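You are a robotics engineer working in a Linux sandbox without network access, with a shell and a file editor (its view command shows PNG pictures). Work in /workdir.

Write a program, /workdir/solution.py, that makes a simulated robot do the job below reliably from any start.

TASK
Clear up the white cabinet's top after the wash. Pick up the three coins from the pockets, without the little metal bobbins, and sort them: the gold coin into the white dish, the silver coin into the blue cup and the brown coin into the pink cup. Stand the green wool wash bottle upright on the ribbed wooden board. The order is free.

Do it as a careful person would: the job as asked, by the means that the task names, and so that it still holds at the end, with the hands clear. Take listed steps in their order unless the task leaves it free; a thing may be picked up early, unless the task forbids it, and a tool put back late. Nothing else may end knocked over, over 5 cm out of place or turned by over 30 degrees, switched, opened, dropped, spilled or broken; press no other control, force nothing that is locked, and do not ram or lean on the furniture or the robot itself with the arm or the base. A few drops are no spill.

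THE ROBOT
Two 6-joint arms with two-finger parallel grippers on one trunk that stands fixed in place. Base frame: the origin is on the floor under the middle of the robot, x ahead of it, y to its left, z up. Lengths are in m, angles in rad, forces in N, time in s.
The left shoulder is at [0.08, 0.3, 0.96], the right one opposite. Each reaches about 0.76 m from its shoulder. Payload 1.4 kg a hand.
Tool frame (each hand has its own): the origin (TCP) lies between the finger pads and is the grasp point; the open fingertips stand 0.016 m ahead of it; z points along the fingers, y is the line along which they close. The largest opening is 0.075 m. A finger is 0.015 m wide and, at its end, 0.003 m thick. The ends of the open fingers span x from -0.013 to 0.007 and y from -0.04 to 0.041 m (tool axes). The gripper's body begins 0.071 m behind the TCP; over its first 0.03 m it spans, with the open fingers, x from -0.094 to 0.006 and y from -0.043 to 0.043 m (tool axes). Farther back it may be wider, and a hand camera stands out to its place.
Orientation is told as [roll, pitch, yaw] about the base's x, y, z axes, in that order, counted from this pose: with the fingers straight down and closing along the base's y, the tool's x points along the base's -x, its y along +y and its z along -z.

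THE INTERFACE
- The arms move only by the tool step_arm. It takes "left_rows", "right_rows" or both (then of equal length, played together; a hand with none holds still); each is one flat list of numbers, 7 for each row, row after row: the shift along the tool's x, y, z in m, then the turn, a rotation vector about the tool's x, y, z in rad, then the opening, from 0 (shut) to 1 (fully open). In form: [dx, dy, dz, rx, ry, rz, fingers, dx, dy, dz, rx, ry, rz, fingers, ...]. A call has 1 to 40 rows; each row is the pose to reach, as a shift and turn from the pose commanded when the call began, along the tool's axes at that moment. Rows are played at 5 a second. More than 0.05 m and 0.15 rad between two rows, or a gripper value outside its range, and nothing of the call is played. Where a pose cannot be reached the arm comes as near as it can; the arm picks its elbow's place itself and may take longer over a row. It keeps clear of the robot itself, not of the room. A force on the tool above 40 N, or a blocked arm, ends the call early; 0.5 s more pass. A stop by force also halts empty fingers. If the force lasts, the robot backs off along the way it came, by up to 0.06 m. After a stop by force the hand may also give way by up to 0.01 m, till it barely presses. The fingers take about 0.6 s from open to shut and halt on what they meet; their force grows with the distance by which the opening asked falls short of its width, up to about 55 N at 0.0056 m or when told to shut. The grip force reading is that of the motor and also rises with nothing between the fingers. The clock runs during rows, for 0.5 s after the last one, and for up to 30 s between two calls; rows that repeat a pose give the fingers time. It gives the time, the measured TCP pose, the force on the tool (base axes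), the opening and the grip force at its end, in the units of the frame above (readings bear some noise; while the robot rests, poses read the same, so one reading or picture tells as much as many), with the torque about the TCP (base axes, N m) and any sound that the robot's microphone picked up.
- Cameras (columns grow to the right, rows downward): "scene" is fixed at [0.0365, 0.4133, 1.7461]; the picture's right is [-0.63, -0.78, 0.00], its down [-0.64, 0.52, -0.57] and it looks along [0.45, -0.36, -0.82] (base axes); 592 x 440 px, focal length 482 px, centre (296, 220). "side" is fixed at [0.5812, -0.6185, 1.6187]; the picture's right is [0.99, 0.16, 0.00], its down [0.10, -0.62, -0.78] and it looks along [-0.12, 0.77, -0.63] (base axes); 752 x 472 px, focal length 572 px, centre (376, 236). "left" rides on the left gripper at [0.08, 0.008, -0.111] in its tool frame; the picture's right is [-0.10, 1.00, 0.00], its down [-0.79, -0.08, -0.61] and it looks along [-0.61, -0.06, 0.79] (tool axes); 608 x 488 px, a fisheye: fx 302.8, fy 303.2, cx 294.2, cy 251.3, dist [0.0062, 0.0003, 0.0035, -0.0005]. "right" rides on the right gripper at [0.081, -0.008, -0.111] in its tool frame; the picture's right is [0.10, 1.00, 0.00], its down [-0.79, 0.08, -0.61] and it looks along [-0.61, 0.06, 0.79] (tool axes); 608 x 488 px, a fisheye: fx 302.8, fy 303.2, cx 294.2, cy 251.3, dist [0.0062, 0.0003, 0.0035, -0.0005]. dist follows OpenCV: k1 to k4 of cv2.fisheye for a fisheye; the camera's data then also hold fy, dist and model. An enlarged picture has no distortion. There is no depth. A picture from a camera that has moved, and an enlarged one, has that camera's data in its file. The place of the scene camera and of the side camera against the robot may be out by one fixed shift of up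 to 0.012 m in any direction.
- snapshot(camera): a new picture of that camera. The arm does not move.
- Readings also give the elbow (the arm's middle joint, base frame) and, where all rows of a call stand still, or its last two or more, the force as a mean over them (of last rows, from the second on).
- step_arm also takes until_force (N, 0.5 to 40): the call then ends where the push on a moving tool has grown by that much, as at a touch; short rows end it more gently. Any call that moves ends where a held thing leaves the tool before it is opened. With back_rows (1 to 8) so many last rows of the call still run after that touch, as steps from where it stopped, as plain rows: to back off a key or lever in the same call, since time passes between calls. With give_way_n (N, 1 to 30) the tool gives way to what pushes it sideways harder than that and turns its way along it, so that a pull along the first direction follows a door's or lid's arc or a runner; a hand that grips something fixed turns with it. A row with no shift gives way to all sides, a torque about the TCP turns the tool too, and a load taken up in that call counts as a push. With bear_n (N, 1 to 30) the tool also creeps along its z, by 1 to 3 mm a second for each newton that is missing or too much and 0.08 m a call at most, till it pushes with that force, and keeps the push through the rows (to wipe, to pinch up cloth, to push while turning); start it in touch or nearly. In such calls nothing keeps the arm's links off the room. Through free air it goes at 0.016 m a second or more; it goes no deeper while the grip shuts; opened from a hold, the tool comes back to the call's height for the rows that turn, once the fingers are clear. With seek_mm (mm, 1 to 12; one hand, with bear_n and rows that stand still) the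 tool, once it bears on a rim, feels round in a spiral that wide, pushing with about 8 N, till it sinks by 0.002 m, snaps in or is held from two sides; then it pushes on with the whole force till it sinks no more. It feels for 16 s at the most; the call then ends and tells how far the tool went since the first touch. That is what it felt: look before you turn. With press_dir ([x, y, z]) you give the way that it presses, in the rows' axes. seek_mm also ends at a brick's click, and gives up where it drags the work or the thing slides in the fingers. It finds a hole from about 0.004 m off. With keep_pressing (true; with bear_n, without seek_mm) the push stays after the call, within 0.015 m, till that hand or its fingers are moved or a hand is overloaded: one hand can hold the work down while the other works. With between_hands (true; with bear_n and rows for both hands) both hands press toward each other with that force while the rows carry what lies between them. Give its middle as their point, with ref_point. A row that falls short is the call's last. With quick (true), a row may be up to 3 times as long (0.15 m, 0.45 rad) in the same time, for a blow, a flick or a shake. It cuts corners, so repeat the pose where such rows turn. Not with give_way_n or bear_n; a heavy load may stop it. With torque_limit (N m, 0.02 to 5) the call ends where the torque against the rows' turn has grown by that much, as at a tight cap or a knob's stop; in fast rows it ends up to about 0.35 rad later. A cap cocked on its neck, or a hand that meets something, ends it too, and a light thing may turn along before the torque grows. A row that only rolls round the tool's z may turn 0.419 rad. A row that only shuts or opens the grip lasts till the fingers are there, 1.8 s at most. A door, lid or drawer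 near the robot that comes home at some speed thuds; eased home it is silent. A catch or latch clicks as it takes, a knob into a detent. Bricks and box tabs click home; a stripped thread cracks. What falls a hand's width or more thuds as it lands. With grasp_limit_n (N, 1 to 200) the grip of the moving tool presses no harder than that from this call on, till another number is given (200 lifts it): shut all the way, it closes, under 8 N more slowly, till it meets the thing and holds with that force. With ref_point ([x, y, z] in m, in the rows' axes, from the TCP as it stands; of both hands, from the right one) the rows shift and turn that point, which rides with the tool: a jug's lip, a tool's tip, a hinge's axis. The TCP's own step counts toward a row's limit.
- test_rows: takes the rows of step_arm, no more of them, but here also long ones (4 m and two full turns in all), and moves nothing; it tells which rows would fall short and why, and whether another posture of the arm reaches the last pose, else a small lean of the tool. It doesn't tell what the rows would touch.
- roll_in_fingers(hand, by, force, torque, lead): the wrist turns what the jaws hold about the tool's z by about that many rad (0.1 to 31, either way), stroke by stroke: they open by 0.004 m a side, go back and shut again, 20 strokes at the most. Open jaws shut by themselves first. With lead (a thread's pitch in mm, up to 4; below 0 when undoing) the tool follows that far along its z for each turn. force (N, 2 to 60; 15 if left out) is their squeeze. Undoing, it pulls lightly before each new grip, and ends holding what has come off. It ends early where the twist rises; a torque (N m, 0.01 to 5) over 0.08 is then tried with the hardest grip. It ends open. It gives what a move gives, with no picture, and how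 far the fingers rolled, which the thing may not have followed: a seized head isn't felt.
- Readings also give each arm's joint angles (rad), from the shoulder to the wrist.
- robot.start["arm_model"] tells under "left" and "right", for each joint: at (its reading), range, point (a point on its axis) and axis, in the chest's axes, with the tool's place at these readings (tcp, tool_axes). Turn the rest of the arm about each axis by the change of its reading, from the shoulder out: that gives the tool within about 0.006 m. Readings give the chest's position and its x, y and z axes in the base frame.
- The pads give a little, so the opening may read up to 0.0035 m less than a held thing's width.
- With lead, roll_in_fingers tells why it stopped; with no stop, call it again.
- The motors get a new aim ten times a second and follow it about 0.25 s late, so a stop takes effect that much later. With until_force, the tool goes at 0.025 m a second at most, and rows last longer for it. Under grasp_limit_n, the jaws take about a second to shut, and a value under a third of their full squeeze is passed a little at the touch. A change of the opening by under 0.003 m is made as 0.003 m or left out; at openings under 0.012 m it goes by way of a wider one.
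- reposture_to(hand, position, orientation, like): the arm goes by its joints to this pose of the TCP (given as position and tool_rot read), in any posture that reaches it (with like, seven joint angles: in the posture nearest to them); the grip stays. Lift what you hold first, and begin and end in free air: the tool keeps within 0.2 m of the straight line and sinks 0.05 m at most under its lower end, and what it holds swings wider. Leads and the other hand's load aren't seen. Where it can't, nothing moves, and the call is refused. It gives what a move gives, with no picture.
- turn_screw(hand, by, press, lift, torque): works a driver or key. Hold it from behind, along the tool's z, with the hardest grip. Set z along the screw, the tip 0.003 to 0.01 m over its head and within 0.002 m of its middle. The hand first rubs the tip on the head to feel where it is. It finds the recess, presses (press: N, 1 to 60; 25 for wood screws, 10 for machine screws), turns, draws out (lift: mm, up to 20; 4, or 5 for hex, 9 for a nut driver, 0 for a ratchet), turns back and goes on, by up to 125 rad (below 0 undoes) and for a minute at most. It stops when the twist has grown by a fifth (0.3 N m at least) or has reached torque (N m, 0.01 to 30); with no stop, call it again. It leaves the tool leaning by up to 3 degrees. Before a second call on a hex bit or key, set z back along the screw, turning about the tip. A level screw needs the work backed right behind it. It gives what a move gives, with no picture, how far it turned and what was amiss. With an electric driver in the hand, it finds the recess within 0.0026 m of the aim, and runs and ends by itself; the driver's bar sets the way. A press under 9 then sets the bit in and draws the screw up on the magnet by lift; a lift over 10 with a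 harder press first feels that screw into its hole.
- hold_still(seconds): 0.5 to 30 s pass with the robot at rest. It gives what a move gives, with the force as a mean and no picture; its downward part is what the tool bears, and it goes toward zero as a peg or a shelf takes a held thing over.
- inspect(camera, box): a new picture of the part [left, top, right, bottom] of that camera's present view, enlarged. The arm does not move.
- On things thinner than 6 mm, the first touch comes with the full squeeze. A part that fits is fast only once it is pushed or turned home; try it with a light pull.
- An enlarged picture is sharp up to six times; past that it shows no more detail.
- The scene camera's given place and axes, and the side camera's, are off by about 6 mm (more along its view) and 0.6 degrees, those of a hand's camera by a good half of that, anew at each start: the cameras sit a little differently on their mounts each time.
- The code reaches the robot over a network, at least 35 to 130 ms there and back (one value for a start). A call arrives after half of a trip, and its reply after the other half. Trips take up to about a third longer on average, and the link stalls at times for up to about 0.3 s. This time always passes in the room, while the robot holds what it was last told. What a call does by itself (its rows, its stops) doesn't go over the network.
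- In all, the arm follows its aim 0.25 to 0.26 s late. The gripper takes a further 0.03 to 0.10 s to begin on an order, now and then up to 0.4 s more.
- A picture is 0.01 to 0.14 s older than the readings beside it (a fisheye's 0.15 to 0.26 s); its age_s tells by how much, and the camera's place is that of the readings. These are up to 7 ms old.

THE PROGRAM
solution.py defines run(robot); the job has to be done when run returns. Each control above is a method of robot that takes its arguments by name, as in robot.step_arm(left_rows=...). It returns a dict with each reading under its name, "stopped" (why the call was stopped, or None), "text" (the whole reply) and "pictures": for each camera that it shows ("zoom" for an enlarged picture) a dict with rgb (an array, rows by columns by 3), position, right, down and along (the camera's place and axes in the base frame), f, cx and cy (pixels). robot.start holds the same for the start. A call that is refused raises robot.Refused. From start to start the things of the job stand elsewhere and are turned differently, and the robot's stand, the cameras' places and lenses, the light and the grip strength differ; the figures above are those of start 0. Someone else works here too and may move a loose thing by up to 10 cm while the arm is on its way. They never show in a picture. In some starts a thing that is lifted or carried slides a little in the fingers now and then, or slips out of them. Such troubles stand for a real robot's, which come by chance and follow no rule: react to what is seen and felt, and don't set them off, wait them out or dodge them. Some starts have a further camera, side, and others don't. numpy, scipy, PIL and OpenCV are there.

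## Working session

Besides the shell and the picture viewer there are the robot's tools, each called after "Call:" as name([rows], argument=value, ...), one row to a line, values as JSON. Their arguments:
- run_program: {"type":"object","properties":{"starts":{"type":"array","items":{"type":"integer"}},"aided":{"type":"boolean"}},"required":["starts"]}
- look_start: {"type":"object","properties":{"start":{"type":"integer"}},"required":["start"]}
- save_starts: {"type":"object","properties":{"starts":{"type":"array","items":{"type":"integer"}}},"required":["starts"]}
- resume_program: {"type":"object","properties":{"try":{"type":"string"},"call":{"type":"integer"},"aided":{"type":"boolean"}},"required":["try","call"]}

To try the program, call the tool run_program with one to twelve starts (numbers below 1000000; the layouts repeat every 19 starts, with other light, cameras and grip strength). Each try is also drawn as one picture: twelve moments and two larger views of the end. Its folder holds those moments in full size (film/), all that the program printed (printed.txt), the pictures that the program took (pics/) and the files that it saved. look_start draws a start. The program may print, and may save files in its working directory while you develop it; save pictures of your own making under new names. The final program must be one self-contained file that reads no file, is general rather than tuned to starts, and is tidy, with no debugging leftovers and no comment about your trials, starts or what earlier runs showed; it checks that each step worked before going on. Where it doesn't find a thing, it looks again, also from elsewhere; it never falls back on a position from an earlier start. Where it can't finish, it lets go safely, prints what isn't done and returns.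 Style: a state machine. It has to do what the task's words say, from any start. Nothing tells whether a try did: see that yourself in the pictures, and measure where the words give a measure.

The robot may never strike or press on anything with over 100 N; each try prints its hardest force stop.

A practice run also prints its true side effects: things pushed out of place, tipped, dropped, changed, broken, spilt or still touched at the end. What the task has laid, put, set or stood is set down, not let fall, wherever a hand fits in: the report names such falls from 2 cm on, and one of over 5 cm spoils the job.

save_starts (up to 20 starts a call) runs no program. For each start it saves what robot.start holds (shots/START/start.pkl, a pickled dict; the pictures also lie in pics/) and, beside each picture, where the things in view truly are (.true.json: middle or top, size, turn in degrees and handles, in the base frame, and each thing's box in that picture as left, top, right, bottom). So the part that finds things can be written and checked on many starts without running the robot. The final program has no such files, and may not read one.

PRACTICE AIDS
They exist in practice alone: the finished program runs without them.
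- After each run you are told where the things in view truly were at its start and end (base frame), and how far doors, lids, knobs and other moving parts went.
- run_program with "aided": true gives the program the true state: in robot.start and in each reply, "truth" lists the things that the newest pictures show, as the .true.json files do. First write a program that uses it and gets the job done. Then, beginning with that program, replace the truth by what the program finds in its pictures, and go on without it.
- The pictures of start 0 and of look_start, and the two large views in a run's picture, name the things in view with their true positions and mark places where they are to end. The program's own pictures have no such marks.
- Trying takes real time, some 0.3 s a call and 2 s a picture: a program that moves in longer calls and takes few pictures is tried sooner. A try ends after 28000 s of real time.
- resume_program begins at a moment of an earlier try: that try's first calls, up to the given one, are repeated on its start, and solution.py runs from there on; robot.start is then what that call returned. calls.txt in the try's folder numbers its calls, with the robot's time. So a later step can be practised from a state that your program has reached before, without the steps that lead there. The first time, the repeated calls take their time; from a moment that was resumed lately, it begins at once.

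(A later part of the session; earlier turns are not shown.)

```bash
cd /workdir && ls && wc -l src/* dev/* && cat build.sh && cat src/a_geom.py src/b_shapes.py
```

```text
__pycache__
build.sh
dev
m0.png
m1.png
mont.py
pics
runs
shots
show.py
solution.py
src
src_old
start0
truth.py
   114 src/a_geom.py
    72 src/b_shapes.py
   287 src/c_see.py
   185 src/d_arm.py
   108 src/e_top.py
   200 src/f_plan.py
   373 src/g_job.py
    16 dev/a1.py
    18 dev/a2.py
     9 dev/a3.py
    56 dev/base.py
    77 dev/base2.py
    40 dev/c1.py
    42 dev/c2.py
    56 dev/c3.py
    10 dev/data.py
    16 dev/e1.py
    19 dev/e2.py
    22 dev/e3.py
    27 dev/e4.py
    23 dev/e5.py
    15 dev/e5h.py
    15 dev/e5h2.py
    22 dev/e5t.py
    14 dev/e6.py
    24 dev/f1.py
    26 dev/f2.py
    14 dev/f3.py
    11 dev/g1.py
    29 dev/g2.py
    23 dev/g3.py
    15 dev/g4.py
    19 dev/h1.py
    64 dev/h2.py
    19 dev/h3.py
    73 dev/hooks.py
    35 dev/hull.py
    29 dev/k1.py
    40 dev/lib.py
    39 dev/p1.py
    23 dev/p2.py
     7 dev/p3.py
    12 dev/p4.py
    20 dev/p5.py
    24 dev/p6.py
    19 dev/s1.py
    29 dev/s2.py
    11 dev/t1.py
  2441 total
#!/bin/bash
cd /workdir
if [ "$1" = dev ]; then cat src/[a-z]_*.py dev/hooks.py > solution.py; else cat src/[a-z]_*.py > solution.py; fi
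python3 -m py_compile solution.py && wc -l solution.py
"""Sorts three coins into their vessels and stands the wool wash bottle on the board.

A pose is [x, y, z, heading, bank, tilt]: the grasp point in the base frame, and the hand's turn
away from "fingers down" about the vertical, about the heading and about the closing line.
"""
from collections import Counter, namedtuple
from enum import Enum, auto
from itertools import product

import cv2
import numpy as np
from scipy import ndimage
from scipy.optimize import least_squares
from scipy.sparse.csgraph import dijkstra
from scipy.spatial.distance import cdist
from scipy.spatial.transform import Rotation

TABLE = 0.87
UP = np.array([0.0, 0.0, 1.0])


class Trouble(Exception):
    """A step did not work out; the state machine recovers and looks again."""


# ------------------------------------------------------------------------------------ geometry

FINGERS_DOWN = np.diag([-1.0, 1.0, -1.0])


def turn(vector):
    return Rotation.from_rotvec(vector).as_matrix()


def axes_of(pose):
    return Rotation.from_euler("ZXY", np.asarray(pose)[..., 3:] * [1, 1, -1]).as_matrix() @ FINGERS_DOWN


def pose_of(place, axes):
    return np.concatenate([place, Rotation.from_matrix(axes @ FINGERS_DOWN).as_euler("ZXY") * [1, 1, -1]], -1)


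def shifted(pose, by):
    return pose + np.concatenate([by, np.zeros_like(by)], -1)


def length(vectors):
    return np.linalg.norm(vectors, axis=-1)


def dot(a, b):
    return (a * b).sum(-1)


def toward(heading, rise=0.0):
    """Unit vectors with this heading and this angle above the level."""
    return np.stack([np.cos(heading) * np.cos(rise), np.sin(heading) * np.cos(rise), np.sin(rise) + 0 * heading], -1)


def circle(count):
    return toward(np.arange(count) * 2 * np.pi / count)


# ---------------------------------------------------------------------------------- kinematics

UPPER_ARM, FOREARM, ELBOW_OFFSET, WRIST = 0.264, 0.25224, 0.2402, 0.074
WRIST_TO_TCP = np.array([0.044, 0.0, 0.1663])
JOINT_MIN = np.array([-1.6, -1.42, ELBOW_OFFSET + 0.2, -1.44, -1.35, -1.96])  # some way short of the stops
JOINT_MAX = np.array([1.6, 1.95, 2.9, 1.44, 1.35, 1.96])
STIFFNESS = np.array([80.0, 80.0, 80.0, 10.0, 10.0, 10.0])  # N m / rad
DEAD_BAND = np.array([4.0, 13.0, 12.0, 8.0, 5.0, 5.0]) / 1000  # rad lost to friction


def forward(base, q):
    """The tool's place and axes, and the links' points, for joint angles q (..., 6)."""
    q = np.moveaxis(q, -1, 0)[..., None]
    out = np.cos(q[0]) * [1, 0, 0] + np.sin(q[0]) * [0, 1, 0]
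    side = np.cross(UP, out)

    def leaning(angle):
        return out * np.sin(angle) + UP * np.cos(angle)

    shoulder = base + 0.02 * out
    elbow = shoulder + UPPER_ARM * leaning(q[1])
    forearm_end = elbow + FOREARM * leaning(q[1] + q[2] - ELBOW_OFFSET)
    ahead = leaning(q[1] + q[2] + q[3])
    above = np.cross(ahead, side)
    wrist = forearm_end + WRIST * ahead
    across = side * np.cos(q[4]) - ahead * np.sin(q[4])
    axes = np.stack([across * np.sin(q[5]) - above * np.cos(q[5]),
                     across * np.cos(q[5]) + above * np.sin(q[5]),
                     ahead * np.cos(q[4]) + side * np.sin(q[4])], -1)
    links = [a + (b - a) * t for a, b in ((shoulder, elbow), (elbow, forearm_end)) for t in (0.25, 0.5, 0.75, 1)]
    return wrist + axes @ WRIST_TO_TCP, axes, np.stack(links + [wrist + 0.05 * above], -2)


def inverse(base, place, axes):
    """Joint angles (elbow up) for tool poses; out of reach, the elbow comes out straight."""
    wrist = place - axes @ WRIST_TO_TCP - base
    q1 = np.arctan2(wrist[..., 1], wrist[..., 0])
    out = np.stack([np.cos(q1), np.sin(q1), 0 * q1], -1)
    side = np.cross(UP, out)
    x, z = axes[..., 0], axes[..., 2]
    pitch, q5 = np.arctan2(z[..., 2], dot(z, out)), np.arcsin(np.clip(dot(z, side), -1, 1))
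    ahead = out * np.cos(pitch)[..., None] + UP * np.sin(pitch)[..., None]
    across = side * np.cos(q5)[..., None] - ahead * np.sin(q5)[..., None]
    q6 = np.arctan2(dot(x, across), -dot(x, np.cross(ahead, side)))
    reach, rise = dot(wrist, out) - 0.02 - WRIST * np.cos(pitch), wrist[..., 2] - WRIST * np.sin(pitch)
    bend = np.arccos(np.clip((reach**2 + rise**2 - UPPER_ARM**2 - FOREARM**2) / (2 * UPPER_ARM * FOREARM), -1, 1))
    q2 = np.arctan2(reach, rise) - np.arctan2(FOREARM * np.sin(bend), UPPER_ARM + FOREARM * np.cos(bend))
    q3 = bend + ELBOW_OFFSET
    return np.stack([q1, q2, q3, np.pi / 2 - pitch - q2 - q3, q5, q6], -1)


# -------------------------------------------------------------------------------------- things

class Shape:
    """An upright body of level sections (height, half length, half width, shift along) with rounded corners.

    Its place is [x, y, z of the foot, yaw]. A hollow one is the wall of a round vessel.
    The real thing may stand out of it by the skin.
    """

    def __init__(self, sections, rounding=1.0, hollow=False, skin=0.0015):
        self.sections, self.rounding, self.hollow, self.skin = np.array(sections), rounding, hollow, skin
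        self.height = self.sections[-1, 0]
        ring = circle(24) @ turn(UP * np.pi / 24)
        self.rings = np.array([np.sign(ring) * [a - b * rounding, b - b * rounding, 0] + ring * b * rounding + [along, 0, z]
                               for z, a, b, along in self.sections])
        self.round = np.allclose(self.sections[:, 1], self.sections[:, 2])

    def outline(self, place):
        return place[:3] + self.rings @ turn(UP * place[3]).T

    def distance(self, place, points):
        """How far the points are from the thing; beyond 0.07 m, by its bounding box only."""
        local = (points - place[:3]) @ turn(UP * place[3])
        result = np.maximum(self.rings.min((0, 1)) - local, local - self.rings.max((0, 1))).max(-1)
        near = result < 0.07
        x, y, z = local[near].T
        gaps = []
        for low, high in zip(self.sections, self.sections[1:]):
            rise, flare = high[:2] - low[:2]
            if self.hollow:
                out, up = np.hypot(x, y) - low[1], z - low[0]
                t = np.clip((out * flare + up * rise) / (flare**2 + rise**2), 0, 1)
                gaps.append(np.hypot(out - t * flare, up - t * rise))
            else:
                t = np.clip((z - low[0]) / rise, 0, 1)
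                level, a, b, along = (p + (q - p) * t for p, q in zip(low, high))
                corner = b * self.rounding
                flat = box_distance(abs(x - along) - a + corner, abs(y) - b + corner) - corner
                gaps.append(box_distance(flat, abs(z - level) - 0.002))
        result[near] = np.min(gaps, 0)
        return result - self.skin


def box_distance(u, v):
    return np.hypot(np.maximum(u, 0), np.maximum(v, 0)) + np.minimum(np.maximum(u, v), 0)


def lathe(*sections, hollow=False):
    return Shape([(z, r, r, 0) for z, r in sections], hollow=hollow)


COIN_RADIUS, COIN_RING, COIN_THICKNESS, BOBBIN_HEIGHT = 0.012, 0.00866, 0.0023, 0.0115
COLLAR_HEIGHT, BOTTLE_WEIGHT = 0.243, 9.0
BOARD_HEIGHT, VESSEL_FLOOR = 0.018, 0.007
VESSELS = {"gold": "dish", "silver": "blue cup", "brown": "pink cup"}
BOBBIN = lathe((0, COIN_RADIUS), (BOBBIN_HEIGHT, COIN_RADIUS))
CUP = lathe((0, 0.0222), (0.0605, 0.0287), hollow=True)
COLLAR_AND_CAP = np.array([np.vstack([circle(24) * r + UP * z for z, r in part])
                           for part in (((-0.008, 0.0245), (0.008, 0.0245)), ((0.008, 0.017), (0.038, 0.016)))])
CUP_OUTSIDE = np.array([np.vstack([circle(24) * r + UP * z for z, r in ((0, 0.0235), (0.062, 0.0302))])])
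SHAPES = {
    "jug": Shape([(0, 0.0885, 0.048, -0.002), (0.18, 0.095, 0.053, -0.003), (0.208, 0.0905, 0.054, -0.006),
                  (0.272, 0.0765, 0.044, -0.012), (0.313, 0.051, 0.034, -0.005), (0.335, 0.02, 0.02, 0),
                  (0.366, 0.02, 0.02, 0)], rounding=0.9, skin=0.006),
    "bottle": Shape([(0, 0.056, 0.031, 0), (0.12, 0.0565, 0.029, 0.003), (0.168, 0.053, 0.027, 0.006),
                     (0.21, 0.039, 0.025, 0.006), (0.228, 0.02, 0.02, 0.005), (0.25, 0.0245, 0.0245, 0.005),
                     (0.252, 0.017, 0.017, 0.005), (0.281, 0.015, 0.015, 0.005)], skin=0.006),
    "board": Shape([(0.002, 0.0585, 0.0785, 0), (0.012, 0.0585, 0.0785, 0)], rounding=0.07, skin=0.004),
    "blue cup": CUP,
    "pink cup": CUP,
    "dish": lathe((0.007, 0.0), (0.007, 0.03), (0.023, 0.054), hollow=True),
}
```

```bash
cd /workdir && cat src/c_see.py
```

```text
# ---------------------------------------------------------------------------------- perception

COLOURS = {  # hue from, hue to, saturation from, saturation to
    "jug": [(42, 66, 0.5, 1.0), (-3, 16, 0.6, 1.0)],
    "bottle": [(90, 165, 0.17, 0.7)],
    "board": [(27, 40, 0.3, 0.68)],
    "blue cup": [(205, 229, 0.35, 1.0)],
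    "pink cup": [(-40, -6, 0.2, 0.75)],
}
DOUBT = {"jug": 0.005, "bottle": 0.004, "board": 0.002}  # how far a sighting may be off
TOP_LOW, TOP_HIGH = np.array([0.32, -0.44]), np.array([0.92, 0.62])  # where things are looked for
CLEAR_SPECK = 0.45  # from this score on, a speck is taken for a real thing


class View:
    """A picture and its camera. The camera's mount carries the error of its stated place."""

    def __init__(self, picture, mount):
        self.picture, self.mount, self.stated = picture, mount, mount.stated(picture)
        rgb = picture["rgb"].astype(np.float32) / 255
        sample = rgb[::4, ::4].reshape(-1, 3)
        grey = sample[(sample.max(1) > 0.3) & (sample.max(1) < 0.97) & (sample.min(1) > 0.72 * sample.max(1))]
        white = np.median(grey / grey.mean(1, keepdims=True), 0) * np.median(grey) if len(grey) > 50 else 0.6
        self.rgb = rgb / white
        hue, self.saturation, self.value = cv2.split(cv2.cvtColor(self.rgb, cv2.COLOR_RGB2HSV))
        self.hue = (hue + 60) % 360 - 60
        self.plain = (self.saturation < 0.2) & (self.value > 0.55)
        self.masks = {}
        self.align()

    def align(self):
        self.place, self.axes = self.mount.stand(self.stated, self.mount.error)

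    def pixels(self, points):
        lens, ray = self.picture, (points - self.place) @ self.axes.T
        if lens.get("model") == "fisheye":
            off = np.hypot(ray[..., 0], ray[..., 1]) + 1e-9
            angle = np.arctan2(off, ray[..., 2])
            scale = angle * np.polyval([*lens["dist"][::-1], 1], angle**2) / off
        else:
            scale = 1 / np.maximum(ray[..., 2], 1e-3)
        return ray[..., :2] * scale[..., None] * [lens["f"], lens.get("fy", lens["f"])] + [lens["cx"] - 0.5, lens["cy"] - 0.5]

    def sample(self, image, points, beyond=0.0):
        """The image's values where the points (rows, columns, 3) show."""
        return cv2.remap(image, self.pixels(points).astype(np.float32), None, cv2.INTER_LINEAR,
                         borderMode=cv2.BORDER_CONSTANT, borderValue=(beyond,) * 3)

    def mask(self, name):
        """Where the picture has a thing's colour (holes filled), and where it shows plain ground."""
        if name not in self.masks:
            own = np.zeros_like(self.plain)
            for h0, h1, s0, s1 in COLOURS[name]:
                own |= (self.hue >= h0) & (self.hue <= h1) & (self.saturation >= s0) & (self.saturation <= s1)
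            own = ndimage.binary_opening(ndimage.binary_fill_holes(ndimage.binary_closing(own & (self.value > 0.12))))
            self.masks[name] = own, self.plain & ~own
        return self.masks[name]

    def match(self, name, place):
        """How well a thing's silhouette at this place covers its colour: 1 at best, 0 where hidden."""
        own, ground = self.mask(name)
        rings = self.pixels(SHAPES[name].outline(place))
        low, high = rings.min((0, 1)), rings.max((0, 1))
        pad = 0.4 * (high - low).min()
        low, high = np.maximum(low - pad, 0).astype(int), np.minimum(high + pad, own.shape[::-1]).astype(int)
        if (high - low).min() < 3:
            return 0.0
        inside = np.zeros((high - low)[::-1], np.uint8)
        for slab in zip(rings, rings[1:]):
            cv2.fillConvexPoly(inside, cv2.convexHull(((np.vstack(slab) - low) * 16).astype(np.int32)), 1, shift=4)
        area = cv2.contourArea(cv2.convexHull(rings.reshape(-1, 2).astype(np.float32)))
        window = np.s_[low[1]:high[1], low[0]:high[0]]
        inside = inside.view(bool)
        covered = np.count_nonzero(own[window] & inside)
        missed = np.count_nonzero(own[window]) - covered
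        return (covered - np.count_nonzero(ground[window] & inside)) / (area + missed)


def climb(score, start, steps, halvings=3):
    """Pattern search: the best place near start, and its score."""
    best, top = start, score(start)
    moves = np.diag(steps)[np.flatnonzero(steps)]
    for scale in 0.5**np.arange(halvings + 1):
        for _ in range(20):
            before = top
            for move in np.vstack([moves, -moves]) * scale:
                value = score(best + move)
                if value > top:
                    best, top = best + move, value
            if top == before:
                break
    return best, top


def fit(views, name, place, step=0.008):
    """The place near the given one where a coloured thing matches the views best, and its score."""
    def score(trial):
        return sum(max(view.match(name, trial), -0.2) for view in views)

    if SHAPES[name].round:
        return climb(score, place, [step, step, 0, 0])
    place = max((np.r_[place[:3], place[3] + yaw] for yaw in np.arange(16) * np.pi / 8), key=score)
    return climb(score, place, [step, step, 0, 0.2])


def search(view, name, low=TOP_LOW, high=TOP_HIGH):
    """The best place for a coloured thing in one view, anywhere between two corners."""
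    step = 0.4 * SHAPES[name].sections[0, 1:3].min()
    feet = level_grid(low, high, step, TABLE)
    own = view.mask(name)[0].astype(np.float32)
    body = SHAPES[name].rings[0, ::4] * [0.5, 0.5, 0]
    heights = np.array([0.1, 0.4, 0.7]) * SHAPES[name].height
    cover = np.mean([view.sample(own, feet + point + UP * z) for point in body for z in heights], 0)
    likely = feet[cover > 0.6 * cover.max()]
    places = [np.r_[foot, 0] for foot in likely[::1 + len(likely) // 300]]
    if not places:
        return None, 0.0
    return fit([view], name, max(places, key=lambda place: view.match(name, place)), step)


def level_grid(low, high, step, z):
    x, y = np.meshgrid(*(np.arange(a, b, step) for a, b in zip(low, high)))
    return np.dstack([x, y, np.full_like(x, z)])


def ring_kernel(radius, width, step):
    """Weights that average over a ring, and the doubled angle round it."""
    u, v = np.meshgrid(*[np.arange(-int((radius + 3 * width) / step), int((radius + 3 * width) / step) + 1) * step] * 2)
    ring = np.exp(-((np.hypot(u, v) - radius) / width)**2 / 2)
    return ring / ring.sum(), 2 * np.arctan2(v, u)


def convolve(image, kernel):
    return cv2.filter2D(image, -1, kernel, borderType=cv2.BORDER_CONSTANT)


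def dish_map(view, grid):
    """For each point of a level grid, how much of the dish's rim and floor shows round it as an edge."""
    step, score = grid[0, 1, 0] - grid[0, 0, 0], 0.0
    shade = cv2.GaussianBlur(np.log(view.value + 0.02), (0, 0), 0.7)
    for height, radius, weight in ((0.024, 0.0545, 1.0), (0.007, 0.031, 0.5)):
        flat = cv2.GaussianBlur(view.sample(shade, grid + UP * height), (0, 0), 0.0012 / step)
        white = ndimage.binary_erosion(view.sample(view.plain.astype(np.float32), grid + UP * height) > 0.5, iterations=2)
        down, right = np.gradient(flat, step)
        energy = white / (right**2 + down**2 + 5.0**2)
        ring, angle = ring_kernel(radius, 0.0025, step)
        score += weight * (convolve((right**2 - down**2) * energy, ring * np.cos(angle))
                           + convolve(2 * right * down * energy, ring * np.sin(angle)))
    return score


def speck_map(view, grid):
    """For each point of a level grid, how clearly a lone dark speck of a coin's size stands there."""
    step, dark, busy = grid[0, 1, 0] - grid[0, 0, 0], [], []
    layers = np.dstack([view.rgb.min(2), view.plain, view.plain])
    for height in (0.0, 0.007, 0.014):
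        flat, plain, _ = cv2.split(view.sample(layers, grid + UP * height))
        ground = cv2.morphologyEx(cv2.blur(flat, (3, 3)), cv2.MORPH_CLOSE, np.ones((int(0.045 / step) | 1,) * 2))
        dark.append(np.clip((1 - flat / (ground + 0.01)) / 0.4, 0, 1))
        busy.append(np.maximum(dark[-1], 1 - plain))
    around = cv2.blur(np.minimum(busy[0], busy[2]), (3, 3))
    ring = np.array([np.roll(around, np.round(way[:2] * 0.021 / step).astype(int), (0, 1)) for way in circle(24)])
    line = np.minimum(ring[:12], ring[12:]).max(0)
    return np.maximum(convolve(dark[1], ring_kernel(0.004, 0.0035, step)[0]) - ring.mean(0) - line, 0)


def camera_axes(picture):
    return np.array([picture["right"], picture["down"], picture["along"]])


class Mount:
    """What carries a fixed camera; its error is the turn and shift by which that is off its stated pose."""

    spread = np.r_[[0.007] * 3, [0.006] * 3]

    def __init__(self):
        self.error = np.zeros_like(self.spread)

    def stated(self, picture):
        return np.array(picture["position"]), camera_axes(picture)

    def stand(self, stated, error):
        """The camera's true place and axes (rows)."""
        return stated[0] + error[3:], stated[1] @ turn(error[:3])


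def adjust(sightings):
    """Corrects the mounts so that the sightings (view, name, point) of each thing agree; gives the things' x, y."""
    views = list(dict.fromkeys(view for view, _, _ in sightings))
    mounts = list(dict.fromkeys(view.mount for view in views))
    spots = {name: point[:2] for _, name, point in sightings}
    seer, seen = np.array([(views.index(view), list(spots).index(name)) for view, name, _ in sightings]).T
    rays = np.array([view.axes @ (point - view.place) for view, _, point in sightings])
    heights = [point[2] for _, _, point in sightings]
    doubt = np.array([DOUBT.get(name, 0.0015) for _, name, _ in sightings])
    cuts = np.cumsum([len(mount.error) for mount in mounts])

    def misfit(unknown):
        *errors, xy = np.split(unknown, cuts)
        places, axes = map(np.array, zip(*(view.mount.stand(view.stated, errors[mounts.index(view.mount)]) for view in views)))
        ray = dot(axes[seer], (np.c_[xy.reshape(-1, 2)[seen], heights] - places[seer])[:, None])
        miss = (ray - rays * (length(ray) / length(rays))[:, None]) / doubt[:, None]
        miss /= (1 + dot(miss, miss)[:, None] / 4)**0.35
        return np.concatenate([miss.ravel(), *(error / mount.spread for error, mount in zip(errors, mounts))])

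    start = np.concatenate([*(mount.error for mount in mounts), *spots.values()])
    *errors, xy = np.split(least_squares(misfit, start, x_scale=0.01, ftol=1e-3, max_nfev=30).x, cuts)
    for mount, error in zip(mounts, errors):
        mount.error = error
    for view in views:
        view.align()
    return dict(zip(spots, xy.reshape(-1, 2)))


def edge_contrast(view, image, line, reach):
    """How much brighter the image is just outside a convex outline (points in order) than just inside."""
    corners = view.pixels(line)
    runs = np.diff(corners, axis=0)
    normals = runs[:, ::-1] * [1, -1] / (length(runs)[:, None] + 1e-9)
    normals *= np.sign(dot(normals, corners[1:] - corners.mean(0)).sum())
    points = corners[:-1] + runs * np.linspace(0.1, 0.9, 5)[:, None, None]
    outside, inside = (cv2.remap(image, (points + normals * side).astype(np.float32), None, cv2.INTER_LINEAR) for side in (reach, -reach))
    return np.mean(outside - inside)


def pinpoint(view, name, guess, bodies):
    """Where a coloured thing's convex bodies (points, from the guess) truly are, and how much of their edge shows."""
    sight = (guess - view.place) / length(guess - view.place)
    across = np.cross(UP, sight) / length(np.cross(UP, sight))
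    frame, shift = np.array([sight, across, np.cross(sight, across)]), np.zeros(3)

    def contrast(shift, image, reach):
        total = 0.0
        for points in guess + shift @ frame + bodies:
            order = cv2.convexHull(view.pixels(points).astype(np.float32), returnPoints=False)[:, 0]
            total += edge_contrast(view, image, points[[*order, order[0]]], reach)
        return total / len(bodies)

    foreign, light = 1 - view.mask(name)[0].astype(np.float32), np.minimum(view.rgb.min(2), 0.9)
    for image, reach, steps in ((foreign, 8.0, [0, 0.004, 0.004]), (foreign, 3.0, [0.004, 0.002, 0.002]), (light, 1.0, [0.001, 0.0005, 0.0005])):
        image = cv2.GaussianBlur(image, (0, 0), reach)
        shift = climb(lambda trial: contrast(trial, image, reach), shift, steps, 2)[0]
    return guess + shift @ frame, contrast(shift, foreign, 3.0)


def measure_coin(view, guess, within=0.03):
    """The middle of a coin's face, from the size of the ring engraved on it, and how clear that is."""
    step = 0.0002
    per_mm = 0.001 * view.picture["f"] / length(guess - view.place)
    grey = cv2.GaussianBlur(view.rgb.sum(2), (0, 0), 0.1 * per_mm)
    closed = cv2.morphologyEx(grey, cv2.MORPH_CLOSE, cv2.getStructuringElement(cv2.MORPH_ELLIPSE, (int(0.5 * per_mm) * 2 + 1,) * 2))
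    lines = cv2.GaussianBlur(np.tanh((1 - grey / (closed + 0.01)) / 0.08), (0, 0), 0.12 * per_mm)
    away = (guess - view.place) * [1, 1, 0]
    away /= length(away)
    frame = np.array([np.cross(UP, away), away])
    ticks = np.arange(-within - 0.015, within + 0.015, step)
    grid = np.dstack(np.meshgrid(ticks, ticks))
    flat = view.sample(lines, guess + grid @ frame)
    u, v = np.meshgrid(*[np.arange(-70, 71) * step] * 2)
    trials = []
    for scale, stretch in product(np.arange(0.78, 1.3, 0.025), (0.88, 0.94, 1.0, 1.06, 1.12)):
        off = (np.hypot(u, v / stretch) - COIN_RING * scale) / 0.00025
        ring, flanks = np.exp(-off**2 / 2), np.exp(-off**2 / 18)
        response = cv2.filter2D(flat, -1, ring / ring.sum() - flanks / flanks.sum(), borderType=cv2.BORDER_CONSTANT)
        trials.append((response.max(), *grid.reshape(-1, 2)[response.argmax()], scale, stretch))

    def clarity(trial):
        rings = np.array([-0.0007, 0, 0.0007])[:, None, None] + COIN_RING * trial[2]
        inner, on, outer = view.sample(lines, guess + (trial[:2] + rings * circle(72)[:, :2] * [1, trial[3]]) @ frame)
        return np.mean(np.sqrt(np.maximum(on, 0)) - np.sqrt(np.maximum(inner + outer, 0) / 2))

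    best, score = climb(clarity, np.array(max(trials)[1:]), [0.0002, 0.0002, 0.012, 0.02])
    return view.place + (guess + best[:2] @ frame - view.place) / best[2], score


def coin_colour(view, centre):
    face = view.sample(view.rgb, centre + circle(36) * np.linspace(0.002, 0.011, 6)[:, None, None])
    hue, saturation, _ = cv2.cvtColor(np.median(face, (0, 1), keepdims=True), cv2.COLOR_RGB2HSV)[0, 0]
    return "silver" if saturation < 0.25 else "gold" if 31 < hue < 90 else "brown"


def enlarged(robot, camera, view, points, pad):
    """An enlarged picture, by a view's camera, of the points and pad pixels around them."""
    pixels, size = view.pixels(points), view.rgb.shape[1::-1]
    low, high = np.clip(pixels.min(0) - pad, 0, np.array(size) - 24), np.clip(pixels.max(0) + pad, 24, size)
    return View(robot.inspect(camera=camera, box=[int(edge) for edge in (*low, *high)])["pictures"]["zoom"], view.mount)
```

```bash
cd /workdir && cat src/d_arm.py src/e_top.py
```

```text
# ---------------------------------------------------------------------------------------- arms

OPEN = 0.075
FINGER = np.array([  # balls (x, y beyond the pad, z, radius) that fill a finger
    [0.005, 0.0015, 0.014, 0.002], [-0.004, 0.0015, 0.014, 0.002], [0.003, 0.004, 0.003, 0.004],
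    [0.002, 0.006, -0.01, 0.006], [0.0, 0.009, -0.024, 0.009], [-0.003, 0.012, -0.04, 0.011],
    [-0.006, 0.016, -0.06, 0.015], [-0.018, 0.003, -0.004, 0.003], [-0.032, 0.004, -0.02, 0.004],
    [-0.046, 0.005, -0.034, 0.006], [-0.08, 0.008, -0.06, 0.012]])
PALM = np.array([[x, y, -0.086, 0.02] for x in (-0.076, -0.044, -0.012) for y in (-0.028, 0.0, 0.028)]
                + [[-0.044, 0.0, z, 0.037] for z in (-0.115, -0.145, -0.175, -0.2)]
                + [[0.015, 0.0, -0.135, 0.012], [0.04, 0.0, -0.13, 0.012], [0.063, 0.0, -0.126, 0.012],
                   [0.087, 0.0, -0.121, 0.028]])
LINK_RADIUS = 0.045
NO_LOAD = np.zeros((0, 4))
FINGER_OUTLINE = np.array([  # an open finger as the hand's camera sees it: out along its back, home along its pad
    [0.006, 0.0444, -0.01], [0.006, 0.0426, 0.0], [0.006, 0.0414, 0.006], [0.006, 0.0402, 0.014], [0.006, 0.0397, 0.0155],
    [0.006, 0.0387, 0.016], [0.0, 0.0375, 0.016], [-0.006, 0.0375, 0.014], [-0.0134, 0.0375, 0.006], [-0.018, 0.0375, 0.0],
    [-0.0245, 0.0375, -0.01]])


def hand_balls(gap):
    finger = FINGER + [0, gap / 2, 0, 0]
    return np.vstack([finger, finger * [1, -1, 1, 1], PALM])


def pose_distance(a, b):
    return length((a - b) * [1, 1, 1, 0.15, 0.15, 0.15])


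class Arm(Mount):
    """One arm with its hand camera. Poses are true ones: the error of its readings is allowed for.

    That error is an offset of each joint, and a shift of the whole arm beyond the one that
    makes up for those offsets in the posture in which the arm starts.
    """

    spread = np.array([0.008, 0.01, 0.01, 0.06, 0.025, 0.045, 0.003, 0.003, 0.003])

    def __init__(self, robot, name):
        super().__init__()
        self.robot, self.name = robot, name
        self.side = 1 if name == "left" else -1
        self.base = np.array([0.06, 0.3 * self.side, 0.96])
        self.reply = robot.start
        self.aim = self.home = place, axes = self.reading()
        self.home_angles = self.angles
        picture = robot.start["pictures"][name]
        self.camera_place, self.camera_axes = (picture["position"] - place) @ axes, camera_axes(picture) @ axes
        self.camera_shift = np.zeros(3)
        self.opening = OPEN
        self.drag = np.zeros(6)  # the way that each joint last moved
        self.bias = np.zeros(6)  # what each joint is found to lack beyond its dead band

    def reading(self):
        axes = Rotation.from_euler("xyz", self.reply[self.name + "_tool_rot"]).as_matrix() @ FINGERS_DOWN
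        return np.array(self.reply[self.name + "_position"]), axes

    @property
    def angles(self):
        return inverse(self.base, *self.reading())

    @property
    def gap(self):
        return self.reply[self.name + "_finger_gap"]

    def shift(self, error):
        return self.home[0] - forward(self.base, self.home_angles + error[:6])[0] + error[6:]

    def true_tool(self, q, error):
        return forward(self.base + self.shift(error), q + error[:6])

    @property
    def pose(self):
        return pose_of(*self.true_tool(self.angles, self.error)[:2])

    def stated(self, picture):
        axes = camera_axes(picture).T @ self.camera_axes
        return inverse(self.base, picture["position"] - axes @ self.camera_place, axes)

    def stand(self, stated, error):
        place, axes, _ = self.true_tool(stated, error)
        return place + axes @ (self.camera_place + self.camera_shift), self.camera_axes @ axes.T

    def locate_camera(self, views):
        """Finds where the camera sits on the hand, from the open fingers' outline in its views."""
        place, axes, _ = self.true_tool(views[0].stated, self.error)
        light = np.clip(np.max([view.value for view in views], 0), 0.35, 0.8)

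        def score(shift, reach):
            return sum(edge_contrast(views[0], light, place + (FINGER_OUTLINE * [1, side, 1] - shift) @ axes.T, reach) for side in (1, -1))

        coarse = max(np.array(list(product(np.linspace(-0.009, 0.009, 7), repeat=3))), key=lambda shift: score(shift, 5))
        sight = self.camera_place / length(self.camera_place)
        frame = np.array([sight, [0, 1, 0], np.cross(sight, [0, 1, 0])])
        found = climb(lambda shift: score(shift @ frame, 4), frame @ coarse, [0.003, 0.001, 0.001], 1)[0]
        self.camera_shift += climb(lambda shift: score(shift @ frame, 1.2), found, [0.001, 0.0004, 0.0004])[0] @ frame
        for view in views:
            view.align()

    def joints(self, poses):
        """The joints' readings at true poses."""
        return inverse(self.base + self.shift(self.error), poses[..., :3], axes_of(poses)) - self.error[:6]

    def braced(self, q, load):
        """Joint aims that keep the soft joints at q under a weight at the grasp point."""
        rise = forward(self.base, q[..., None, :] + 1e-4 * np.eye(6))[0] - forward(self.base, q)[0][..., None, :]
        return q + np.asarray(load)[..., None] * rise[..., 2] / 1e-4 / STIFFNESS

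    def slack(self, poses):
        """How far the joints keep from their limits at these poses; below zero is out of reach."""
        read, true = self.joints(poses), inverse(self.base, poses[..., :3], axes_of(poses))
        limits = np.minimum(np.minimum(read, true) - JOINT_MIN, JOINT_MAX - np.maximum(read, true)).min(-1)
        return np.minimum(limits, 2 * (read[..., 2] - ELBOW_OFFSET - 0.58 * (true[..., 2] - ELBOW_OFFSET)))

    def strain(self, q):
        """What the joints must add to q to shift the hand by the arm's error; they do so only at 0.1 rad/s."""
        shift = self.shift(self.error) + [1e-6, 0, 0]
        return (inverse(self.base - shift / length(shift) * 1e-5, *forward(self.base, q)[:2]) - q) * (length(shift) + 0.004) / 1e-5

    def balls(self, poses, gap, load=NO_LOAD):
        """Centres and radii of balls that fill the arm's links, its hand and what that holds."""
        axes, hand = axes_of(poses), np.vstack([hand_balls(gap), load])
        links = forward(self.base, inverse(self.base, poses[..., :3], axes))[2]
        centres = poses[..., None, :3] + hand[:, :3] @ np.swapaxes(axes, -1, -2)
        return np.concatenate([links, centres], -2), np.r_[[LINK_RADIUS] * links.shape[-2], hand[:, 3]]

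    def settle(self):
        """Makes the commanded pose the present one."""
        self.aim = self.reading()
        orientation = Rotation.from_matrix(self.aim[1] @ FINGERS_DOWN).as_euler("xyz")
        self.reply = self.robot.reposture_to(hand=self.name, position=self.aim[0].tolist(), orientation=orientation.tolist())

    def send(self, rows, **options):
        rows = np.c_[rows, np.full(len(rows), self.opening / OPEN)]
        self.reply = self.robot.step_arm(**{self.name + "_rows": rows.ravel().tolist()}, **options)
        if self.reply["stopped"] or "out of reach" in self.reply["text"]:
            self.aim, self.drag = self.reading(), np.zeros(6)
            raise Trouble(f"the {self.name} arm stopped: {self.reply['stopped'] or 'out of reach'}")

    def set_fingers(self, opening, **options):
        self.opening = opening
        self.send(np.zeros((3, 6)), **options)

    def follow(self, poses, loads=0.0):
        """Plays poses as rows, leading each joint by its friction and by the load.

        A loaded arm that stands still counts as blocked and sinks, so a load goes in one slow call.
        """
        start = last = self.angles
        wanted, loaded = self.joints(poses), np.any(loads)
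        aims = [inverse(self.base, *self.aim)]
        for before, q, braced in zip([start, *wanted], wanted, self.braced(wanted, loads)):
            moving = abs(q - last) > 0.002
            self.drag, last = np.where(moving, np.sign(q - last), self.drag), np.where(moving, q, last)
            aim = np.clip(braced + self.bias + self.drag * DEAD_BAND, JOINT_MIN - 0.08, JOINT_MAX + 0.08)
            share = np.linspace(0, 1, 20)
            places, axes, _ = forward(self.base, np.linspace(aims[-1], aim, len(share)))
            shifts = length(np.diff(places, axis=0))
            turns = Rotation.from_matrix(np.swapaxes(axes[:-1], 1, 2) @ axes[1:]).magnitude()
            waits = abs(np.diff(self.strain(np.linspace(before, q, len(share))), axis=0)).max(1) / 0.02
            if loaded:
                waits[waits < shifts / 0.005] = 0
            rows = np.r_[0, np.cumsum(np.max([shifts / 0.047, turns / 0.14, waits], 0) + 1e-6)]
            aims += list(aims[-1] + np.outer(np.interp(np.linspace(0, rows[-1], int(rows[-1]) + 2)[1:], rows, share), aim - aims[-1]))
        aims = np.array(aims[1:] + aims[-1:])
        if loaded and len(aims) > 40:
            raise Trouble("the way is too long for this load")
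        for first in range(0, len(aims), 40):
            places, axes, _ = forward(self.base, aims[first:first + 40])
            (place, frame), self.aim = self.aim, (places[-1], axes[-1])
            rows = np.c_[(places - place) @ frame, Rotation.from_matrix(frame.T @ axes).as_rotvec()]
            self.send(rows, **({"until_force": 40} if loaded else {}))
        if not loaded and wanted[-1, 2] > ELBOW_OFFSET + 0.55:
            lack = np.where(abs(self.angles - start) > 0.004, wanted[-1] - self.angles, 0)
            self.bias = np.clip(self.bias + np.clip(lack, -0.02, 0.02) / 2, -0.025, 0.025)

    def move(self, *goals, step=0.035):
        """Goes through the goals in straight lines, easing in and out of each."""
        path = [self.pose, *goals]
        self.follow(np.vstack([eased(a, b, step) for a, b in zip(path, path[1:])]))


def eased(a, b, step):
    count = int(1.57 * max(length(b[:3] - a[:3]) / step, length(b[3:] - a[3:]) / (3.6 * step))) + 2
    return a + (b - a) * (1 - np.cos(np.pi * np.arange(1, count + 1) / count))[:, None] / 2


# ------------------------------------------------------------------------------ the cabinet top

def middle(name, place):
    return place[:3] + UP * SHAPES[name].height / 2


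def peaks(scores, grid, spacing):
    """The local maxima of a map, best first: their scores and their points."""
    top = (scores == ndimage.maximum_filter(scores, spacing)) & (scores > 0)
    order = np.argsort(-scores[top])
    return scores[top][order], grid[top][order]


class Top:
    """What is known of the things on the cabinet's top."""

    def __init__(self):
        self.places = {}
        self.specks = []  # (score, top) of all that may be a coin or a bobbin

    def calibrate(self, views):
        """Finds the coloured things, and by them the errors of the arms and cameras."""
        def agrees(name, place, view, seen):
            a, b = middle(name, place) - view.place, middle(name, seen) - view.place
            return length(a / length(a) - b / length(b)) < 3.5 * view.mount.spread.max() + 0.03

        sightings = []
        for name in COLOURS:
            finds = [find for find in ((view, *search(view, name)) for view in views) if find[2] > 0.3]
            groups = [[lead] + [find for find in finds if find is not lead and agrees(name, lead[1], *find[:2])] for lead in finds]
            group = max(groups, key=lambda group: sum(score for _, _, score in group), default=[])
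            sightings += [(view, name, middle(name, place)) for view, place, _ in reversed(group)]
        for _ in range(3):
            if len({name for _, name, _ in sightings}) < 3:
                raise Trouble("too few things are in sight")
            spots, sightings = adjust(sightings), []
            for name, spot in spots.items():
                self.places[name] = fit(views, name, np.r_[spot, TABLE, 0], 0.004)[0]
                for view in views:
                    place, score = climb(lambda trial: view.match(name, trial), self.places[name], [0.004, 0.004, 0, 0])
                    if score > 0.55:
                        sightings.append((view, name, middle(name, place)))

    def update(self, views, held=None):
        """Brings the things' places up to date; gives the names of those that have moved."""
        moved = set()
        for name in SHAPES.keys() - {held}:
            old = self.places.get(name)
            place = self.find_dish(views, old) if name == "dish" else self.find_coloured(views, name, old)
            if place is not None:
                self.places[name] = place
                if old is None or length(place[:2] - old[:2]) > 0.012:
                    moved.add(name)
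        return moved

    def find_coloured(self, views, name, old):
        """A place for the thing that the views bear out clearly better than its old one, or None."""
        matches = [max(view.match(name, old), -0.2) for view in views] if old is not None else [0.0, 0.0]
        starts = [] if old is None else [old]
        if sorted(matches)[-2] < 0.55:
            starts += [place for place, score in (search(view, name) for view in views) if score > 0.3]
        if name == "bottle":
            starts = [np.r_[start[:2], self.support(start), start[3]] for start in starts]
        place, score = max((fit(views, name, start) for start in starts), key=lambda found: found[1], default=(None, 0.0))
        return place if score > max(sum(matches) + 0.3, 0.6) else None

    def find_dish(self, views, old):
        grid = level_grid(TOP_LOW - 0.06, TOP_HIGH + 0.06, 0.002, TABLE)
        scores = sum(np.maximum(dish_map(view, grid), 0) for view in views) * self.free(grid, 0.04, "dish")
        (score, *_), (foot, *_) = peaks(scores, grid, 21)
        stayed = 0.0 if old is None else scores[length(grid - old[:3]) < 0.008].max()
        return np.r_[foot, 0] if score > max(1.4 * stayed, 0.6 + 0.2 * len(views)) else None

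    def find_specks(self, views):
        grid = level_grid(TOP_LOW - 0.03, TOP_HIGH + 0.03, 0.002, TABLE)
        maps = np.sort([speck_map(view, grid) for view in views], 0)
        scores = (maps[-3:].mean(0) + maps.mean(0)) / 2 * self.free(grid, 0.01)
        self.specks = [(score, foot + UP * (BOBBIN_HEIGHT + COIN_THICKNESS))
                       for score, foot in zip(*peaks(scores, grid, 15)) if score > 0.25][:12]

    def free(self, grid, margin, but=None):
        """Which points of a grid lie within the searched area, and this far from the things."""
        free = ((grid[..., :2] > TOP_LOW) & (grid[..., :2] < TOP_HIGH)).all(-1)
        for name, place in self.places.items():
            if name != but:
                shape = SHAPES[name]
                gaps = length(grid - place[:3]) - shape.sections[-1, 1] if shape.hollow else shape.distance(place, grid + UP * 0.007)
                free &= gaps > margin
        return free

    def over_board(self, point):
        """How far inside the board's edge a point lies, seen from above."""
        board = self.places.get("board")
        if board is None:
            return -np.inf
        return (SHAPES["board"].sections[0, 1:3] - abs((point[:3] - board[:3]) @ turn(UP * board[3]))[:2]).min()

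    def support(self, point):
        return TABLE + BOARD_HEIGHT * (self.over_board(point) > 0)

    def distance(self, points, but=(), spot=None):
        """How far points are from all things, but for the named ones and the speck at a spot."""
        bodies = [(SHAPES[name], place) for name, place in self.places.items() if name not in but]
        bodies += [(BOBBIN, np.r_[top[:2], TABLE, 0]) for score, top in self.specks
                   if score > CLEAR_SPECK and (spot is None or length(top[:2] - spot[:2]) > 0.025)]
        return np.min([shape.distance(place, points) for shape, place in bodies], 0)
```

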